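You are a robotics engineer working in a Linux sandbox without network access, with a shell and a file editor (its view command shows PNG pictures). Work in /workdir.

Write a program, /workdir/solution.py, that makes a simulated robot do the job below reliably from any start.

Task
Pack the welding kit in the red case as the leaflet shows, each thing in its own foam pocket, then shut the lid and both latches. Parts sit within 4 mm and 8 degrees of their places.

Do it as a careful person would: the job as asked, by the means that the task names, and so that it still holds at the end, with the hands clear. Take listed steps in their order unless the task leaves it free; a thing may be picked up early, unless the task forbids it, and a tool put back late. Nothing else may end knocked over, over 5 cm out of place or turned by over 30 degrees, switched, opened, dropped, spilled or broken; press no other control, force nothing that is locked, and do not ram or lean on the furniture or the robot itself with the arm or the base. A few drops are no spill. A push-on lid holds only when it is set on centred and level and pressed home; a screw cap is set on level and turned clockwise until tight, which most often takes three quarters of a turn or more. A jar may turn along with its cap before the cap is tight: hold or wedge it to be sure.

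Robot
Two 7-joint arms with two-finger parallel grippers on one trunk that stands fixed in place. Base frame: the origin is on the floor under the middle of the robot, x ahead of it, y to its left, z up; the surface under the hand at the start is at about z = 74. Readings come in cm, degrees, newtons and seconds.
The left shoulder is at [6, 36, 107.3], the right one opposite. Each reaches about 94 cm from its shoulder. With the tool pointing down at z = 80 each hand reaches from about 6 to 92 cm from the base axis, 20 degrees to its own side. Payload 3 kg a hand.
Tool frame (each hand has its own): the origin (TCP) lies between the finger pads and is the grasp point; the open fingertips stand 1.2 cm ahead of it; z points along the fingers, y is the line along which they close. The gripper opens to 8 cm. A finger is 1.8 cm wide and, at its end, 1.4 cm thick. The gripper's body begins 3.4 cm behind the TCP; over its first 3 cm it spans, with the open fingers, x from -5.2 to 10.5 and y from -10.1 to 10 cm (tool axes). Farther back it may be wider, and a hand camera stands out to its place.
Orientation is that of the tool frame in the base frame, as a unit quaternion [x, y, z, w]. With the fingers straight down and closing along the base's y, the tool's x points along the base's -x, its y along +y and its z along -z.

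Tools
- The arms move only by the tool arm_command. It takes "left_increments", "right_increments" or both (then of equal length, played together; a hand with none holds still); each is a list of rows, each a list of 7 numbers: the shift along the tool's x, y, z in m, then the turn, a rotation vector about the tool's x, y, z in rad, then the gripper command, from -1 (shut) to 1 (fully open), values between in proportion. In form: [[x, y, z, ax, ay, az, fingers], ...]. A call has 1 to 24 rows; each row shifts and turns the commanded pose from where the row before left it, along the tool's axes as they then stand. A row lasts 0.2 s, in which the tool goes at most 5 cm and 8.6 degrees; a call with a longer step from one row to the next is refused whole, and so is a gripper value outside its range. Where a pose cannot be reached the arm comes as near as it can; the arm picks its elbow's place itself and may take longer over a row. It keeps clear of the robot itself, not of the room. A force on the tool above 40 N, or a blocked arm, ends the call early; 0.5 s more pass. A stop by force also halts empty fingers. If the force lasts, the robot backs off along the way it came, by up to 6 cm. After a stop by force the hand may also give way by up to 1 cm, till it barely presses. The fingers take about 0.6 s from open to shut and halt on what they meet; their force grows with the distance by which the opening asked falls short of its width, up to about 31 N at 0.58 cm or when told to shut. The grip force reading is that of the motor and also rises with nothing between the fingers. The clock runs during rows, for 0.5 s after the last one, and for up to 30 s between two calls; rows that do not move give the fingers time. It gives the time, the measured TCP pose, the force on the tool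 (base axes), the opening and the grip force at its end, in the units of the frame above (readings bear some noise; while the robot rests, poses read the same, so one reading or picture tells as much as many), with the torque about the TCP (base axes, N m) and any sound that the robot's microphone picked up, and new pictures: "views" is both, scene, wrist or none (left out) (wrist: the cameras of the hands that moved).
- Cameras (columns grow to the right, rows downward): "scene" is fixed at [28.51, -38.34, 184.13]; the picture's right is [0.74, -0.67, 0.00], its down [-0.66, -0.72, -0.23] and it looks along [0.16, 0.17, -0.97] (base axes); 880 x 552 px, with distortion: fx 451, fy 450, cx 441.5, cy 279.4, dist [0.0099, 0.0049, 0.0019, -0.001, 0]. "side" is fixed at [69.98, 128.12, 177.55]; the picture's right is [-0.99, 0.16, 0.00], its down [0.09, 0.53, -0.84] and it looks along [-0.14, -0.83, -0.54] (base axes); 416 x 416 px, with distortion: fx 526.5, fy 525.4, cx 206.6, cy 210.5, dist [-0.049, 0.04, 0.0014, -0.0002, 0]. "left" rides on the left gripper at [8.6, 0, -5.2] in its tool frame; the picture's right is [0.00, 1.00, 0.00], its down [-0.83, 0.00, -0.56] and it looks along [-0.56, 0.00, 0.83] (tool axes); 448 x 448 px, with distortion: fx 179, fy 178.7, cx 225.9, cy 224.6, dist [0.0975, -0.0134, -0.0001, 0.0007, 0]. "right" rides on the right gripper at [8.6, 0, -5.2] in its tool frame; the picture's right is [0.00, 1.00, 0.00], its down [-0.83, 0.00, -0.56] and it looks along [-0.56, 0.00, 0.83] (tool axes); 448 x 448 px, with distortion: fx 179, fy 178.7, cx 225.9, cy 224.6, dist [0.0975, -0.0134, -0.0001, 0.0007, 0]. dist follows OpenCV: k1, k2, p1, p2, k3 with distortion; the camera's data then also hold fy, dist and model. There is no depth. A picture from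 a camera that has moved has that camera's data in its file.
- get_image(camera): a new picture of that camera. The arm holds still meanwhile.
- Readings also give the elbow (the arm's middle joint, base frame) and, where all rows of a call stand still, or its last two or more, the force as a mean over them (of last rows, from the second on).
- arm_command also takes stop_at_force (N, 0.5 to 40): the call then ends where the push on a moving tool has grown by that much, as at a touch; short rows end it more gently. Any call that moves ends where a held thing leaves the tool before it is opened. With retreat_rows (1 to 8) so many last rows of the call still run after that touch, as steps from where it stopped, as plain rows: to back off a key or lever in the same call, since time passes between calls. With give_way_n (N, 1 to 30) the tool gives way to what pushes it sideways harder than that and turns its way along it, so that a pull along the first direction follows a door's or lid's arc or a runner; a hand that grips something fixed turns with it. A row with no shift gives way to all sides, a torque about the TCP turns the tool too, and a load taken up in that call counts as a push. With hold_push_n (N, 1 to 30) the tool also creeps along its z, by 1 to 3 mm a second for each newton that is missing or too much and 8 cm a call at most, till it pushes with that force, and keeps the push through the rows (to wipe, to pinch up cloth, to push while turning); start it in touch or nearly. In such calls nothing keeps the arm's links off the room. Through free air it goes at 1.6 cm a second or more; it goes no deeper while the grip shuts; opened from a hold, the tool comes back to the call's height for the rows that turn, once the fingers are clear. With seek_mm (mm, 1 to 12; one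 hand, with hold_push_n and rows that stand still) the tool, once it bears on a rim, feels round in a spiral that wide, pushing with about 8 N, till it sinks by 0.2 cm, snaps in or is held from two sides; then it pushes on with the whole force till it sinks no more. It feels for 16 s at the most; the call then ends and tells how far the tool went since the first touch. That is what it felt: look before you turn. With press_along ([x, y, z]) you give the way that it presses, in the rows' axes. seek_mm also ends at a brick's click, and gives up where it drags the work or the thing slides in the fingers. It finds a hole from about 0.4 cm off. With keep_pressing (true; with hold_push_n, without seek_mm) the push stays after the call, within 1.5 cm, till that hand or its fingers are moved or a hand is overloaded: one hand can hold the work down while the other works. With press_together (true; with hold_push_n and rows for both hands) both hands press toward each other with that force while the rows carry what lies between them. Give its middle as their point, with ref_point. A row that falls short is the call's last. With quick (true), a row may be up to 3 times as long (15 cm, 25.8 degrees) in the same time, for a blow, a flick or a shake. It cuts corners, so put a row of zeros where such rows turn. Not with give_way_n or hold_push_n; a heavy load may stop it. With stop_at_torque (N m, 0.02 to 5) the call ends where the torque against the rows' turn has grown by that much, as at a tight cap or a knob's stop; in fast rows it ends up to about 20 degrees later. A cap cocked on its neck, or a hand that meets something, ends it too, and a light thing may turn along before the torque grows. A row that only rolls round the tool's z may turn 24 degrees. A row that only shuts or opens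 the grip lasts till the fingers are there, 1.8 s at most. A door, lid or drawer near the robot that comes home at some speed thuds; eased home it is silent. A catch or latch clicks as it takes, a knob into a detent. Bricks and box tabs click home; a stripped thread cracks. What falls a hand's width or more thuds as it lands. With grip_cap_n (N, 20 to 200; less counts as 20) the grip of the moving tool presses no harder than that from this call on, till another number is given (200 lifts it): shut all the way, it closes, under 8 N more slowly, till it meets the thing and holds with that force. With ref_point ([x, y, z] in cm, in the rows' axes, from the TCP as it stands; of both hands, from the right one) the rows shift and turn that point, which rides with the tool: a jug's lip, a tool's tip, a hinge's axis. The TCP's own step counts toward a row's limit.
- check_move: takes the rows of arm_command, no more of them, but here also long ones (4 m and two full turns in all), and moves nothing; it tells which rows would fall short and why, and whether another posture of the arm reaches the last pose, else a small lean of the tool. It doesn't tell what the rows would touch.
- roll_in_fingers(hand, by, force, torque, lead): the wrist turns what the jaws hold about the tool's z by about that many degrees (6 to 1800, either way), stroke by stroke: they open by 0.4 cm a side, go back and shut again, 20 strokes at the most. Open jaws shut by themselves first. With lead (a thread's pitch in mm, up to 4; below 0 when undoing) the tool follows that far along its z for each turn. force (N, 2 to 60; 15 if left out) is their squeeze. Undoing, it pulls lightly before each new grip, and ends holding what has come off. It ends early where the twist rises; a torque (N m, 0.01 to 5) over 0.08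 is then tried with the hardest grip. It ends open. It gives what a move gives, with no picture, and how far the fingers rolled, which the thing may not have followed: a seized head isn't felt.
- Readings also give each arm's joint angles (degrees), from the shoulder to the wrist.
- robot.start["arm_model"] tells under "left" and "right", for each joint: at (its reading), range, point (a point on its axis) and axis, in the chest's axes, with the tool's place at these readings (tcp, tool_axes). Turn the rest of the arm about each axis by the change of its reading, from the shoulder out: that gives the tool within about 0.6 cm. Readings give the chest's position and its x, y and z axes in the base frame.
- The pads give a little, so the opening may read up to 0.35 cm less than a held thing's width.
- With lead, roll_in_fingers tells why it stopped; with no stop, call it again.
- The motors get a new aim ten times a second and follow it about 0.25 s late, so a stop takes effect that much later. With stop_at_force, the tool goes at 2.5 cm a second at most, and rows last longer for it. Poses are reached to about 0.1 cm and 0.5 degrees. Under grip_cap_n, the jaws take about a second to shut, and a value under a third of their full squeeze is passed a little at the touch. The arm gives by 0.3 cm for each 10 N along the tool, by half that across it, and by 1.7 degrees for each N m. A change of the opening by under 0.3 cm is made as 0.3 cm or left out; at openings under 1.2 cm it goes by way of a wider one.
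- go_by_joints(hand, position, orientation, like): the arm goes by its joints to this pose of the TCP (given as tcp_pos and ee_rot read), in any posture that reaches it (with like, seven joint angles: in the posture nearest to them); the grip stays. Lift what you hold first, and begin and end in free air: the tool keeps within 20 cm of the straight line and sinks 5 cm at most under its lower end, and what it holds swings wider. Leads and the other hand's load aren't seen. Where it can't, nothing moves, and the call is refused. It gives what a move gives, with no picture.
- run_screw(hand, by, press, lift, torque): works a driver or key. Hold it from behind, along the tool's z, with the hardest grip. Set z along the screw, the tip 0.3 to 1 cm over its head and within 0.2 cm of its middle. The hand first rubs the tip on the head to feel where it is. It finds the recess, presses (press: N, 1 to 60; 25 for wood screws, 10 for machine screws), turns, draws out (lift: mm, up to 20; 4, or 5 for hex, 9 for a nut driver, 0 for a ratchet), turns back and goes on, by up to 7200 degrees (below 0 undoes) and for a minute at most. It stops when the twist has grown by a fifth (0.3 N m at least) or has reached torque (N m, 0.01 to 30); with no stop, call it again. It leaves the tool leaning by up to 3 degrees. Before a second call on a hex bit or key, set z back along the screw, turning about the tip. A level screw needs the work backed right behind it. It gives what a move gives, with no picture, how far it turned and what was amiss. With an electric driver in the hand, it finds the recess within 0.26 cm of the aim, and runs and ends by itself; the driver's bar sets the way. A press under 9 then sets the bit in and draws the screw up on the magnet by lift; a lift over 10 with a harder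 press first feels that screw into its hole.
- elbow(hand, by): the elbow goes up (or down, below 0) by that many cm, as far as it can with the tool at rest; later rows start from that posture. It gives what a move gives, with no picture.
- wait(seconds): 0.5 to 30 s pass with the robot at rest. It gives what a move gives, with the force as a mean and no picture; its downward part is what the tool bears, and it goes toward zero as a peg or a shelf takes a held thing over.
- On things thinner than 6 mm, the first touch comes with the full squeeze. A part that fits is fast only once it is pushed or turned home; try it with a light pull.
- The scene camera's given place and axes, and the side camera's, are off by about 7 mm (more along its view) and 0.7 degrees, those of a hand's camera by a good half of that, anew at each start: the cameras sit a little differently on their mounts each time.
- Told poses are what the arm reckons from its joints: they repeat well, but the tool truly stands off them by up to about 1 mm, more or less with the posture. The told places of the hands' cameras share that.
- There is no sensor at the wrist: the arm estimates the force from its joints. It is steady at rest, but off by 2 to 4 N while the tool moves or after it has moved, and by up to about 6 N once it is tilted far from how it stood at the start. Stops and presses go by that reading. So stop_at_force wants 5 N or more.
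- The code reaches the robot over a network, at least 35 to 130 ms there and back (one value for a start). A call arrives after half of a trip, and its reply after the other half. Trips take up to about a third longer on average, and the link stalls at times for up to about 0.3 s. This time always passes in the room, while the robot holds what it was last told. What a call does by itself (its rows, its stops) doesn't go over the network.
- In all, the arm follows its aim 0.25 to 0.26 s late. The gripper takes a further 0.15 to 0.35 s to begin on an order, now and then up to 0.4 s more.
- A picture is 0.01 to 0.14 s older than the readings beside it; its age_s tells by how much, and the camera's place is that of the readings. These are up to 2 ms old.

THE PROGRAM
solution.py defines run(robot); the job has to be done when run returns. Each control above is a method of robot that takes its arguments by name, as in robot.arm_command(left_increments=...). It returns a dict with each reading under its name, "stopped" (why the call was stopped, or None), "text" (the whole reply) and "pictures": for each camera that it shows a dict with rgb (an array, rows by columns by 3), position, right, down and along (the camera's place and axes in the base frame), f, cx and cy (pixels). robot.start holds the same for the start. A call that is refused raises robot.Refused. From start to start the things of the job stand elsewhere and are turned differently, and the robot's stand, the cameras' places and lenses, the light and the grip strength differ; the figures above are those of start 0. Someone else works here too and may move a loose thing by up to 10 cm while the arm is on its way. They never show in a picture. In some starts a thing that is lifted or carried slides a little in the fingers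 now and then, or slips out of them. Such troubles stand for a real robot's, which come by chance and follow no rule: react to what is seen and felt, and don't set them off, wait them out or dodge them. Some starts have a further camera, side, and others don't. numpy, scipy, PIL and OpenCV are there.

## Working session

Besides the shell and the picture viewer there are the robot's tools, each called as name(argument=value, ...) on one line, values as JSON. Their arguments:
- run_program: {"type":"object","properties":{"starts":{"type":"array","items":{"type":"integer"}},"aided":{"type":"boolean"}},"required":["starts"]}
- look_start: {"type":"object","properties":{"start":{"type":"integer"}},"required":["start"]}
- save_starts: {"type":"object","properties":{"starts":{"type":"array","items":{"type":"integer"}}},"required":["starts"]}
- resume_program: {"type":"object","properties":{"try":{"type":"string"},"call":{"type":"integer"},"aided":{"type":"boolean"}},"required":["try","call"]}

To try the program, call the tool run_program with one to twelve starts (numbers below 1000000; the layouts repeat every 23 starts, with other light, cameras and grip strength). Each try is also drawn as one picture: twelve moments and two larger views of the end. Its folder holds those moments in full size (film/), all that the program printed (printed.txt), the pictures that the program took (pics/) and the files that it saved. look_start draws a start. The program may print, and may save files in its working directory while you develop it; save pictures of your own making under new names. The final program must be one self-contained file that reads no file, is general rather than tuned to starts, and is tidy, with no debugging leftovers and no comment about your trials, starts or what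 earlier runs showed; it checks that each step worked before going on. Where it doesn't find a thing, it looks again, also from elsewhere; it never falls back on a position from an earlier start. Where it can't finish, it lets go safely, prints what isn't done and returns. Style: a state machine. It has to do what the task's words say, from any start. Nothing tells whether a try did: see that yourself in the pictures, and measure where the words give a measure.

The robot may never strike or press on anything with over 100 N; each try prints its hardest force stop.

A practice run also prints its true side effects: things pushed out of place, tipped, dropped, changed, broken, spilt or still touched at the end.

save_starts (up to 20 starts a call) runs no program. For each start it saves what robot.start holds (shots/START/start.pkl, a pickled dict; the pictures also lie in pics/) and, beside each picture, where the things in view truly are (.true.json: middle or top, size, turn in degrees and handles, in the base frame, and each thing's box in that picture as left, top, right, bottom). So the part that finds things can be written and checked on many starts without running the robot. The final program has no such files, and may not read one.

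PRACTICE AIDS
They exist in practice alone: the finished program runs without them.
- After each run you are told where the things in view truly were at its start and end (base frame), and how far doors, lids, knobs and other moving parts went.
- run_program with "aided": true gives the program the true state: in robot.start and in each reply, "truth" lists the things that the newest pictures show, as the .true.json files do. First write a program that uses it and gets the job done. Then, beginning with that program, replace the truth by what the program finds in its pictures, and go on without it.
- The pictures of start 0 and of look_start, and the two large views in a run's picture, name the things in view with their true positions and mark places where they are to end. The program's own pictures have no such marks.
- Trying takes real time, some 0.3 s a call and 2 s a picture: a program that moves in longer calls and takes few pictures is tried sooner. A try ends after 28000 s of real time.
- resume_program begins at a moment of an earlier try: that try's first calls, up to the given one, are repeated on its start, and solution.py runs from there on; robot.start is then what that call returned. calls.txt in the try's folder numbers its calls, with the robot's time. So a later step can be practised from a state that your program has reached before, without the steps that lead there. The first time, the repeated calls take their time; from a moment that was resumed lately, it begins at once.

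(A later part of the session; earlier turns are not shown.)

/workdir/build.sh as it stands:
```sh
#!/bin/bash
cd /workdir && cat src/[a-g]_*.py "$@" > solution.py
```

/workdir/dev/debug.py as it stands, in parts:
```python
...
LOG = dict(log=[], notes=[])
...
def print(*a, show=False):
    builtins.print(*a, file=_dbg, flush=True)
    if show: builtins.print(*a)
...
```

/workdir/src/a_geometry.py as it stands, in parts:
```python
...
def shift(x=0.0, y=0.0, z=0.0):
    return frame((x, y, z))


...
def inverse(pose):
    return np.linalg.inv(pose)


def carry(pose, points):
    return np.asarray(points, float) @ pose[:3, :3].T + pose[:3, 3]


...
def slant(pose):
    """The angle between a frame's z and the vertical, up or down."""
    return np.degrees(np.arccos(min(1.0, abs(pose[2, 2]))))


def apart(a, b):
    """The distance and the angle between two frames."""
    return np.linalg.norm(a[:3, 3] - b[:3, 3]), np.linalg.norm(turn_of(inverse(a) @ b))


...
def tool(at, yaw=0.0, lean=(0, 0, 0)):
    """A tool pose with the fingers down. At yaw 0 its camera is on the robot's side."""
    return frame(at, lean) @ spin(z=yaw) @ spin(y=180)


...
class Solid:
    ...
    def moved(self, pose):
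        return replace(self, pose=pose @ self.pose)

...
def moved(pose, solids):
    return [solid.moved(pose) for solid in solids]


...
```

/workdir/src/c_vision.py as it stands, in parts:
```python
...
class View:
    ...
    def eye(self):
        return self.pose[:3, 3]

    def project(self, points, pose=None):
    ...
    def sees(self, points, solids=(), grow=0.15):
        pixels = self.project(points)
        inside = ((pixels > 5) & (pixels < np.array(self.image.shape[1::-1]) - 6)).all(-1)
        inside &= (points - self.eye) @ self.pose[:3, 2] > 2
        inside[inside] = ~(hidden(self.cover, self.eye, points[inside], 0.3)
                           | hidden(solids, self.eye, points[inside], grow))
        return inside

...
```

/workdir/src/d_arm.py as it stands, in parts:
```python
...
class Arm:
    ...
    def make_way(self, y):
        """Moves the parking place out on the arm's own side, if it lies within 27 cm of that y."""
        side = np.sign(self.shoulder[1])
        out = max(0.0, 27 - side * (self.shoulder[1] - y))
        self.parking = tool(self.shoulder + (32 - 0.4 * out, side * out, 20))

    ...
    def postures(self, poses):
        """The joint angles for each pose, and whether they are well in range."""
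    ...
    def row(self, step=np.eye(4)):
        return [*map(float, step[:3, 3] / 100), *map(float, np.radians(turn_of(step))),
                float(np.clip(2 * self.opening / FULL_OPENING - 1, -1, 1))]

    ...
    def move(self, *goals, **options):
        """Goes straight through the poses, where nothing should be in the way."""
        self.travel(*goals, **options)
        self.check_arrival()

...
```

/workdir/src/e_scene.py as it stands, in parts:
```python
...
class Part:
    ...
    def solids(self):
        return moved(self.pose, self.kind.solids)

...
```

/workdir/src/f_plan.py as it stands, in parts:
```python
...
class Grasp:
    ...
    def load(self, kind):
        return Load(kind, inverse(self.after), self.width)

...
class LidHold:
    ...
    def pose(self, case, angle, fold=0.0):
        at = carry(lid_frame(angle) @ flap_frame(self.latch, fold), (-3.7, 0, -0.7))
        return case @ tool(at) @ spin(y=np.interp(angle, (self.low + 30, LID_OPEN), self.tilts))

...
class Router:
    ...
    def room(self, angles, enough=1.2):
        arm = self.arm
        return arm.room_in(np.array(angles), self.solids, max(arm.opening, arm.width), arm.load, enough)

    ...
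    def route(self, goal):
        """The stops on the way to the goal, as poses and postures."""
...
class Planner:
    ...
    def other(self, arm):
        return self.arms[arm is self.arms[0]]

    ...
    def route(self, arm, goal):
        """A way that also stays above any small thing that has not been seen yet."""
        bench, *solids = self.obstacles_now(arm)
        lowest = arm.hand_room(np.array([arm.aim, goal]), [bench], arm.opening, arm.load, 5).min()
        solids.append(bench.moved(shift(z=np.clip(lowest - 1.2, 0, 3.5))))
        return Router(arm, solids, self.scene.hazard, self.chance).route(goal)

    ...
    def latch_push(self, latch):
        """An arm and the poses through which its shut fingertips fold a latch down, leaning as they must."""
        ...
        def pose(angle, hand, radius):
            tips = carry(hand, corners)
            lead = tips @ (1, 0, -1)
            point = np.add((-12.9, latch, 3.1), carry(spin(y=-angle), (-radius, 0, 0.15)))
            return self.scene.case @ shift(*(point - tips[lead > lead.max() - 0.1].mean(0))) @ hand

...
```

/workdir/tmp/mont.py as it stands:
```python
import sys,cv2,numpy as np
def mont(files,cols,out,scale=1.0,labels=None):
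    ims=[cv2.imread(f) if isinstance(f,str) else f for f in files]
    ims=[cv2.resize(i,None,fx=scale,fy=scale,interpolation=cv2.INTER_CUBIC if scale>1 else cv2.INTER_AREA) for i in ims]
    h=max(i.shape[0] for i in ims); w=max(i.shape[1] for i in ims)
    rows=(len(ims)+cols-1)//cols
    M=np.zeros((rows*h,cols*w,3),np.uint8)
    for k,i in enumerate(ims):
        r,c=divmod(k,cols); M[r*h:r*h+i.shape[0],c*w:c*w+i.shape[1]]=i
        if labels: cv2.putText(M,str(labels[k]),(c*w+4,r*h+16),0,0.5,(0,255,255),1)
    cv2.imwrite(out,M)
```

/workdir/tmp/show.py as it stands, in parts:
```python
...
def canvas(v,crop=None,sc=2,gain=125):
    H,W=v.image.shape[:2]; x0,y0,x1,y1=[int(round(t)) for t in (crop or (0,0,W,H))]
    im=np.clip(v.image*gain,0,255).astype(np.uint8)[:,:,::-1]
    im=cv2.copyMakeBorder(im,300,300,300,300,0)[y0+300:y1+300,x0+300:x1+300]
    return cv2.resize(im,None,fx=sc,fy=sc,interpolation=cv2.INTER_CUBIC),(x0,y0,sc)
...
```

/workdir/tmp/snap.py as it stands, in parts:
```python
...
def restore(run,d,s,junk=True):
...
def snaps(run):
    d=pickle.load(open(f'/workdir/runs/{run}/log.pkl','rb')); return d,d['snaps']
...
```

```bash
cd /workdir; sed -n '799,822p' runs/027_start66/calls.txt | tr '\n' ';'; cd tmp; cat > t79.py <<'E'
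from snap import *
np.set_printoptions(suppress=True,precision=1,linewidth=170)
run='027_start66'; d,ss=snaps(run)
for s in [s for s in ss if s['state']=='RECOVER'][:3]:
    sc,arms,pl=restore(run,d,s)
    for a in arms: print(a.side,a.pose[:3,3],a.angles,S.slant(a.pose).round())
    for latch in S.LATCHES:
        arm,arc=pl.latch_push(latch); print(' latch',latch,arm.side,arc[0][:3,3],arm.postures([arc[0]])[0],arm.postures([arc[-1]])[0])
        if S.apart(pl.other(arm).pose,pl.other(arm).parking)[0]<1:
            for p,q in pl.route(arm,arc[0]): print('    ',p[:3,3],q)
run='027_start59'; d,ss=snaps(run)
s=[s for s in ss if s['state']=='RECOVER'][0]; sc,arms,pl=restore(run,d,s); print(s['hold'])
for a in arms: print(a.side,a.pose[:3,3],a.angles,S.slant(a.pose).round())
E
python t79.py
```

```text
799 1551.9 s arm_command;800 1552.8 s arm_command;801 1557.0 s arm_command;802 1559.3 s arm_command;803 1561.5 s go_by_joints;804 1562.9 s go_by_joints;805 1564.5 s go_by_joints;806 1566.1 s go_by_joints;807 1568.2 s arm_command;808 1570.1 s arm_command;809 1571.9 s arm_command;810 1572.8 s go_by_joints;811 1575.3 s go_by_joints;812 1577.3 s arm_command;813 1579.3 s arm_command;814 1581.0 s arm_command;815 1581.9 s go_by_joints;816 1584.0 s arm_command;817 1586.0 s arm_command;818 1587.7 s arm_command;819 1588.7 s go_by_joints;820 1590.5 s arm_command;821 1592.5 s arm_command;822 1594.2 s arm_command;right [ 27.8 -61.5 127.3] [-49.7 -38.3   0.1 124.5   0.2  93.7 -49.7] 0.0
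left [ 46.9  -6.  102. ] [ 48.8   8.6   0.1 116.3 -16.   54.1  63.4] 13.0
 latch -11.0 right [ 27.3 -44.8  83. ] [[-30.3  -7.   -0.7 170.3  26.1  42.9 -53.2]] [[ -30.3    4.6    0.6  170.6   78.    31.2 -111.3]]
 latch 11.0 left [ 26.  -23.6  82.4] [[ 76.3  33.3  -3.2 111.6 -23.5  33.5  94.5]] [[ 75.7  40.1  -4.4 108.9 -24.5  29.1  94.9]]
     [ 26.  -23.6  82.4] [ 76.3  33.3  -3.2 111.6 -23.5  33.5  94.5]
right [ 27.8 -61.5 127.3] [-48.9 -38.1  -0.3 124.4  -0.2  93.8 -49.3] 0.0
left [ 38.5 -16.9  94. ] [ 61.4  20.1  -0.2 112.7 -20.   46.  -11.5] 15.0
 latch -11.0 right [ 27.3 -44.8  83. ] [[-30.3  -7.   -0.7 170.3  26.1  42.9 -53.2]] [[ -30.3    4.6    0.6  170.6   78.    31.2 -111.3]]
 latch 11.0 left [ 26.  -23.6  82.4] [[ 76.3  33.3  -3.2 111.6 -23.5  33.5  94.5]] [[ 75.7  40.1  -4.4 108.9 -24.5  29.1  94.9]]
     [ 26.  -23.6  82.4] [ 76.3  33.3  -3.2 111.6 -23.5  33.5  94.5]
right [ 27.8 -61.5 127.3] [-49.5 -38.1   0.  124.3   0.   93.8 -49.7] 0.0
left [ 38.5 -16.9  97.1] [ 61.1  17.4   0.4 111.7 -19.1  49.5 -12.6] 15.0
 latch -11.0 right [ 27.3 -44.8  83. ] [[-30.3  -7.   -0.7 170.3  26.1  42.9 -53.2]] [[ -30.3    4.6    0.6  170.6   78.    31.2 -111.3]]
 latch 11.0 left [ 26.  -23.6  82.4] [[ 76.3  33.3  -3.2 111.6 -23.5  33.5  94.5]] [[ 75.7  40.1  -4.4 108.9 -24.5  29.1  94.9]]
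     [ 26.  -23.6  82.4] [ 76.3  33.3  -3.2 111.6 -23.5  33.5  94.5]
None
right [ 30.1 -55.7 127.3] [-40.9 -42.4   1.  127.1   0.7  95.  -40.2] 0.0
left [ 46.2  -6.9 104.6] [ 44.4   8.1   2.6 112.1  -0.5  59.8  47.1] 0.0
```

```bash
cd /workdir; cat > dev/k9.py <<'E'
def script(job):
    r = job.robot; R, L = job.arms
    for arm in job.arms: arm.move(shift(z=max(0.0, 122 - arm.aim[2, 3])) @ arm.aim, arm.parking, step=4)
    R.make_way(-34.6); R.move(R.parking, step=4)
    L.move(tool((45, 5, 112)), step=4)
    out = []
    rng = np.random.default_rng(0)
    def check(arm, pose):
        rep = r.check_move(**{arm.side + '_increments': [arm.row(inverse(arm.aim) @ pose)]})
        return rep['text']
    for x, y, z, yaw in itertools.product((20, 23, 26, 29, 32, 36), (-5, -15, -24, -33, -42), (82, 92), (0, -90)):
        pose = tool((x, y, z), yaw)
        t = check(L, pose); q, ok = L.postures([pose])
        out.append((pose, q[0], ok[0], t))
        print(x, y, z, yaw, ok[0], q[0].round(), L.room([pose], R.solids(), 0, enough=20).round(1), t.replace('\n', ' ')[:300])
    LOG['checks'] = out
E
./build.sh dev/debug.py dev/k9.py
```

```text
(no output)
```

run_program(starts=[20], aided=true)

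```text
start 20: the program ran to its end; ended at 19 s after 124 calls; force stops 0; side effects: none; picture: runs/028_start20/film.png
truly, at the start (base frame, cm): finished welder with tied flex middle [37.6, -69.6, 76.9], turned 180.0 degrees; small cup die middle [39.1, -9.3, 75.5], turned 16.0 degrees; small nose die middle [39.8, 11.0, 75.7], turned 77.0 degrees; medium cup die middle [62.6, -18.2, 75.6], turned 80.0 degrees; medium nose die middle [33.3, -4.0, 75.8], turned -79.0 degrees; large cup die middle [43.0, -0.8, 75.7], turned 146.0 degrees; large nose die middle [21.5, 4.3, 75.9], turned 72.0 degrees; die bolt middle [27.2, -11.1, 75.6], turned -123.0 degrees; die bolt middle [24.3, -36.0, 75.6], turned -66.0 degrees; die bolt middle [28.2, -1.3, 75.6], turned 139.0 degrees; white trial coupler middle [22.9, -15.1, 75.7], turned -114.0 degrees; white trial coupler middle [56.0, 0.7, 75.7], turned -25.0 degrees; blue stand foot middle [67.1, -3.5, 75.1], turned -113.0 degrees; blue stand foot middle [62.5, -27.5, 75.1], turned -148.0 degrees; yellow tape measure middle [23.5, -50.1, 75.3], turned 8.0 degrees; pipe marker middle [66.5, -46.4, 74.7], turned -20.0 degrees
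truly, at the end (base frame, cm): finished welder with tied flex middle [37.6, -69.6, 76.9], turned 180.0 degrees; small cup die middle [39.1, -9.3, 75.5], turned 16.0 degrees; small nose die middle [39.8, 11.0, 75.7], turned 77.0 degrees; medium cup die middle [62.6, -18.2, 75.6], turned 80.0 degrees; medium nose die middle [33.3, -4.0, 75.8], turned -79.0 degrees; large cup die middle [43.0, -0.8, 75.7], turned 146.0 degrees; large nose die middle [21.5, 4.3, 75.9], turned 72.0 degrees; die bolt middle [27.2, -11.1, 75.6], turned -123.0 degrees; die bolt middle [24.3, -36.0, 75.6], turned -66.0 degrees; die bolt middle [28.2, -1.3, 75.6], turned 139.0 degrees; white trial coupler middle [22.9, -15.1, 75.7], turned -114.0 degrees; white trial coupler middle [56.0, 0.7, 75.7], turned -25.0 degrees; blue stand foot middle [67.1, -3.5, 75.1], turned -113.0 degrees; blue stand foot middle [62.5, -27.5, 75.1], turned -148.0 degrees; yellow tape measure middle [23.5, -50.1, 75.3], turned 8.0 degrees; pipe marker middle [66.5, -46.4, 74.7], turned -20.0 degrees
```

```bash
cd /workdir; head -3 runs/028_start20/debug.txt | cut -c1-400; python - <<'E'
import pickle,collections,re,numpy as np
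d=pickle.load(open('runs/028_start20/log.pkl','rb'))
C=collections.defaultdict(list)
for p,q,ok,t in d['checks']:
    C[re.sub(r'[-\d.]+','#',t)[:260]].append((tuple(p[:3,3].round().astype(int).tolist()),int(round(np.degrees(np.arctan2(p[0,1],p[1,1])))),int(q[0])))
for k,v in C.items(): print(len(v),repr(k),str(v[:60] if len(v)<60 else '').replace(' ',''))
E
```

```text
20 -5 82 0 True [ 71.  12.  -0. 150.  -0.  18.  71.] [12.7] every row is in reach
20 -5 82 -90 True [ 71.  12.   0. 150.   0.  18. -19.] [16.7] every row is in reach
20 -5 92 0 True [ 71.  -4.   0. 150.  -0.  35.  71.] [12.7] every row is in reach
89 'every row is in reach' 
12 'left hand would fall short: row # (row #: the arm would meet the other arm; short by # cm and # degrees; no clear posture reaches the last pose from here; it does with the tool turned by [#, #, #] degrees about the base axes)' [((20,-33,82),0,78),((20,-33,92),0,78),((20,-33,92),90,78),((20,-42,82),90,79),((23,-33,92),0,76),((23,-42,82),0,77),((23,-42,82),90,77),((23,-42,92),0,77),((23,-42,92),90,77),((26,-42,82),0,75),((26,-42,92),0,75),((26,-42,92),90,75)]
1 "left hand would fall short: row # (row #: the arm would meet the robot's body; short by # cm and # degrees; no clear posture reaches the last pose from here)" [((20,-33,82),90,78)]
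3 'left hand would fall short: row # (row #: the arm would meet the other arm; short by # cm and # degrees; no clear posture reaches the last pose from here)' [((20,-42,82),0,79),((20,-42,92),0,79),((20,-42,92),90,79)]
2 "left hand would fall short: row # (row #: the arm would meet the robot's body; short by # cm and # degrees; no clear posture reaches the last pose from here; it does with the tool turned by [#, #, #] degrees about the base axes)" [((23,-33,82),0,76),((23,-33,82),90,76)]
1 'left hand would fall short: row # (row #: the arm would meet the other arm; short by # cm and # degrees; another posture of the arm reaches the last pose)' [((23,-33,92),90,76)]
10 'left hand would fall short: row # (row #: the arm is stretched; short by # cm and # degrees; no clear posture reaches the last pose from here; it does with the tool turned by [#, #, #] degrees about the base axes)' [((29,-42,82),0,73),((29,-42,82),90,73),((29,-42,92),0,73),((29,-42,92),90,73),((32,-42,82),0,71),((32,-42,82),90,71),((32,-42,92),0,71),((32,-42,92),90,71),((36,-42,92),0,68),((36,-42,92),90,68)]
2 'left hand would fall short: row # (row #: the arm is stretched; short by # cm and # degrees; no clear posture reaches the last pose from here)' [((36,-42,82),0,68),((36,-42,82),90,68)]
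```

```bash
cd /workdir; awk '/SURVEY/,/^\[333s/' runs/027_start59/debug.txt | cut -c1-120 | head; grep "no look" runs/027_start59/debug.txt | sort | uniq -c | cut -c1-120; cd tmp; cat > t80.py <<'E'
from snap import *
from show import load,overlay,canvas,dots,cv2
np.set_printoptions(suppress=True,precision=1,linewidth=170)
run='027_start59'; d,ss=snaps(run); _,vs=load(run)
for s in ss[:14]:
    print(s['state'],s['n'],s['hold'],[(n,S.carry(S.inverse(s['bench']),p[:3,3])[:2]) for n,p,_ in s['loose'] if S.carry(S.inverse(s['bench']),p[:3,3])[0]>24 and 'die' in n])
P=np.array([75.8,-10.5,76]); ims=[]
for i,v in enumerate(vs):
    if v.sees(P[None],S.moved(d['case'],S.STAND),0)[0] and np.linalg.norm(v.eye-P)<40 and v.eye[0]>50:
        m=v.project(P); im=canvas(v,(m[0]-30,m[1]-30,m[0]+30,m[1]+30),3,250)[0][:175,:175].copy(); cv2.putText(im,str(i),(3,15),0,.5,(0,255,255),1); ims.append(im)
ims=(ims+[ims[0]*0]*24)[:24]
cv2.imwrite('o.png',np.vstack([np.hstack(ims[k:k+8]) for k in (0,8,16)]))
E
python t80.py
```

```text
[67s cpu8 call33] SURVEY 
   #26 case 0.99 n757 d[ 0.13 -0.01 -0.03] r[ 0.  -0.1  0. ] z76.15 t0
[218s cpu55 call104] CHOOSE welder(2,-36,-177) woodenblo(-10,39,0) tapemeasu(-4,-25,-102) standfoot(6,27,49) key(20,-28,
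[218s cpu58 call104] INSPECT small cup die [29.2 18.6] left yaw-155 slant34 skew0 open4.4 lid20.0  
   #30 inspect 0.47 n82 d[ 0.13 -0.01  0.  ] r[-0.  0. -0.] z74.06 t0
[233s cpu59 call108] CHOOSE 
[280s cpu76 call118] INSPECT welder [  2.5 -36.2] right yaw-87 slant0 skew0 open7.4 lid105.0 direct 
   #31 inspect 0.84 n193 d[ 0.04 -0.02 -0.  ] r[ 0. -0.  0.] z74.00 t0
[285s cpu76 call121] PICK welder [  2.5 -36.2] right yaw-87 slant0 skew0 open7.4 lid105.0 direct 
   #32 hover 0.49 n363 d[ 0.01 -0.01 -0.02] r[ 0. -0. -0.] z73.97 t0
      2    no look (24, -16) no camera gets a view of that place
CHOOSE 30 ('right', -11.0, (15, -10), 20) [('large nose die', array([29.9, 30. ])), ('small cup die', array([29.2, 18.6]))]
CHOOSE 31 ('right', -11.0, (15, -10), 20) [('large nose die', array([29.9, 30. ])), ('medium nose die', array([29.4, 18.5]))]
CHOOSE 35 None [('large nose die', array([29.9, 30. ])), ('medium nose die', array([29.4, 18.5]))]
TRACE 35 None [('large nose die', array([29.9, 30. ])), ('medium nose die', array([29.4, 18.5]))]
CHOOSE 40 None [('large nose die', array([29.9, 30. ])), ('medium nose die', array([29.4, 18.5]))]
CHOOSE 45 None [('large nose die', array([29.9, 30. ])), ('medium nose die', array([29.4, 18.5]))]
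SEARCH 45 None [('large nose die', array([29.9, 30. ])), ('medium nose die', array([29.4, 18.5]))]
RECOVER 50 None [('large nose die', array([29.9, 30. ])), ('medium nose die', array([29.4, 18.5]))]
CHOOSE 51 None [('large nose die', array([29.9, 30. ])), ('medium nose die', array([29.4, 18.5]))]
SEARCH 51 None [('large nose die', array([29.9, 30. ])), ('medium nose die', array([29.4, 18.5]))]
CHOOSE 67 ('right', -11.0, (15, -10), 20) [('large nose die', array([29.9, 30. ])), ('medium nose die', array([29.4, 18.5])), ('small cup die', array([29.1, 18.5]))]
RECOVER 67 ('right', -11.0, (15, -10), 20) [('large nose die', array([29.9, 30. ])), ('medium nose die', array([29.4, 18.5]))]
CHOOSE 67 ('right', -11.0, (15, -10), 20) [('large nose die', array([29.9, 30. ])), ('medium nose die', array([29.4, 18.5]))]
TRACE 67 ('right', -11.0, (15, -10), 20) [('large nose die', array([29.9, 30. ])), ('medium nose die', array([29.4, 18.5]))]
```

View /workdir/tmp/o.png

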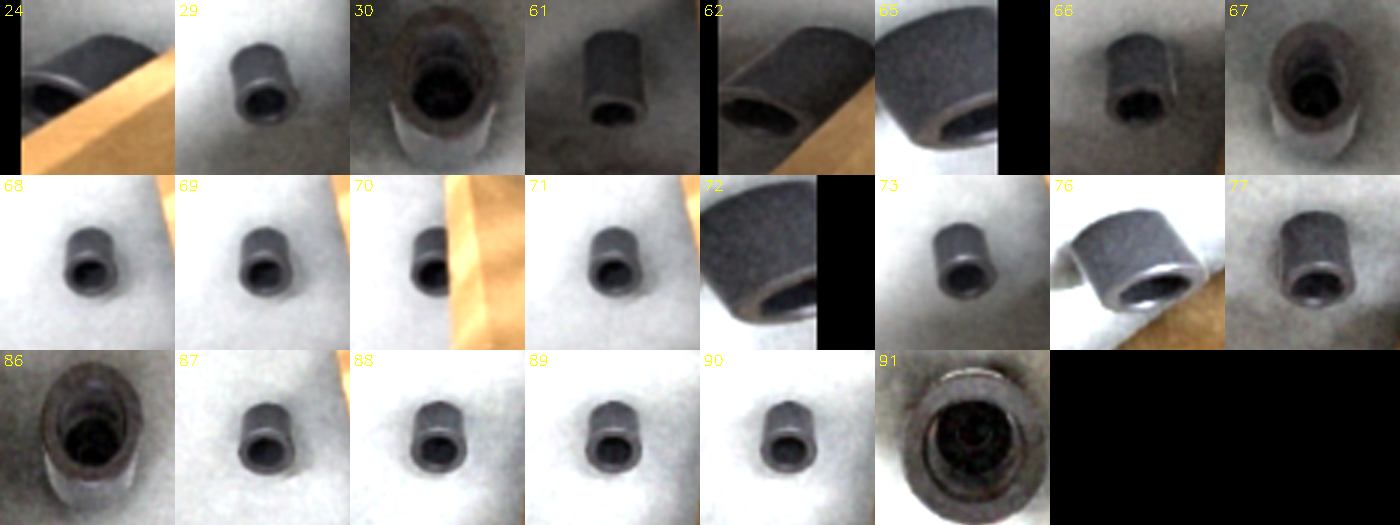

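```bash
cd /workdir && ls && wc -l src/*.py dev/*.py && cat build.sh
```

```text
build.sh
debug.txt
dev
pics
runs
shots
solution.py
src
start0
tmp
   261 src/a_geometry.py
   274 src/b_models.py
   308 src/c_vision.py
   228 src/d_arm.py
   237 src/e_scene.py
   601 src/f_plan.py
   550 src/g_job.py
    67 dev/debug.py
    26 dev/drop.py
    16 dev/e1.py
    42 dev/e2.py
    20 dev/e3.py
    17 dev/e4.py
    19 dev/e5.py
   128 dev/j1.py
    31 dev/j2.py
    51 dev/k1.py
    26 dev/k2.py
    36 dev/k3.py
    12 dev/k4.py
    22 dev/k5.py
    28 dev/k6.py
    26 dev/k7.py
    46 dev/k8.py
    16 dev/k9.py
    40 dev/xlib.py
  3128 total
#!/bin/bash
cd /workdir && cat src/[a-g]_*.py "$@" > solution.py
```

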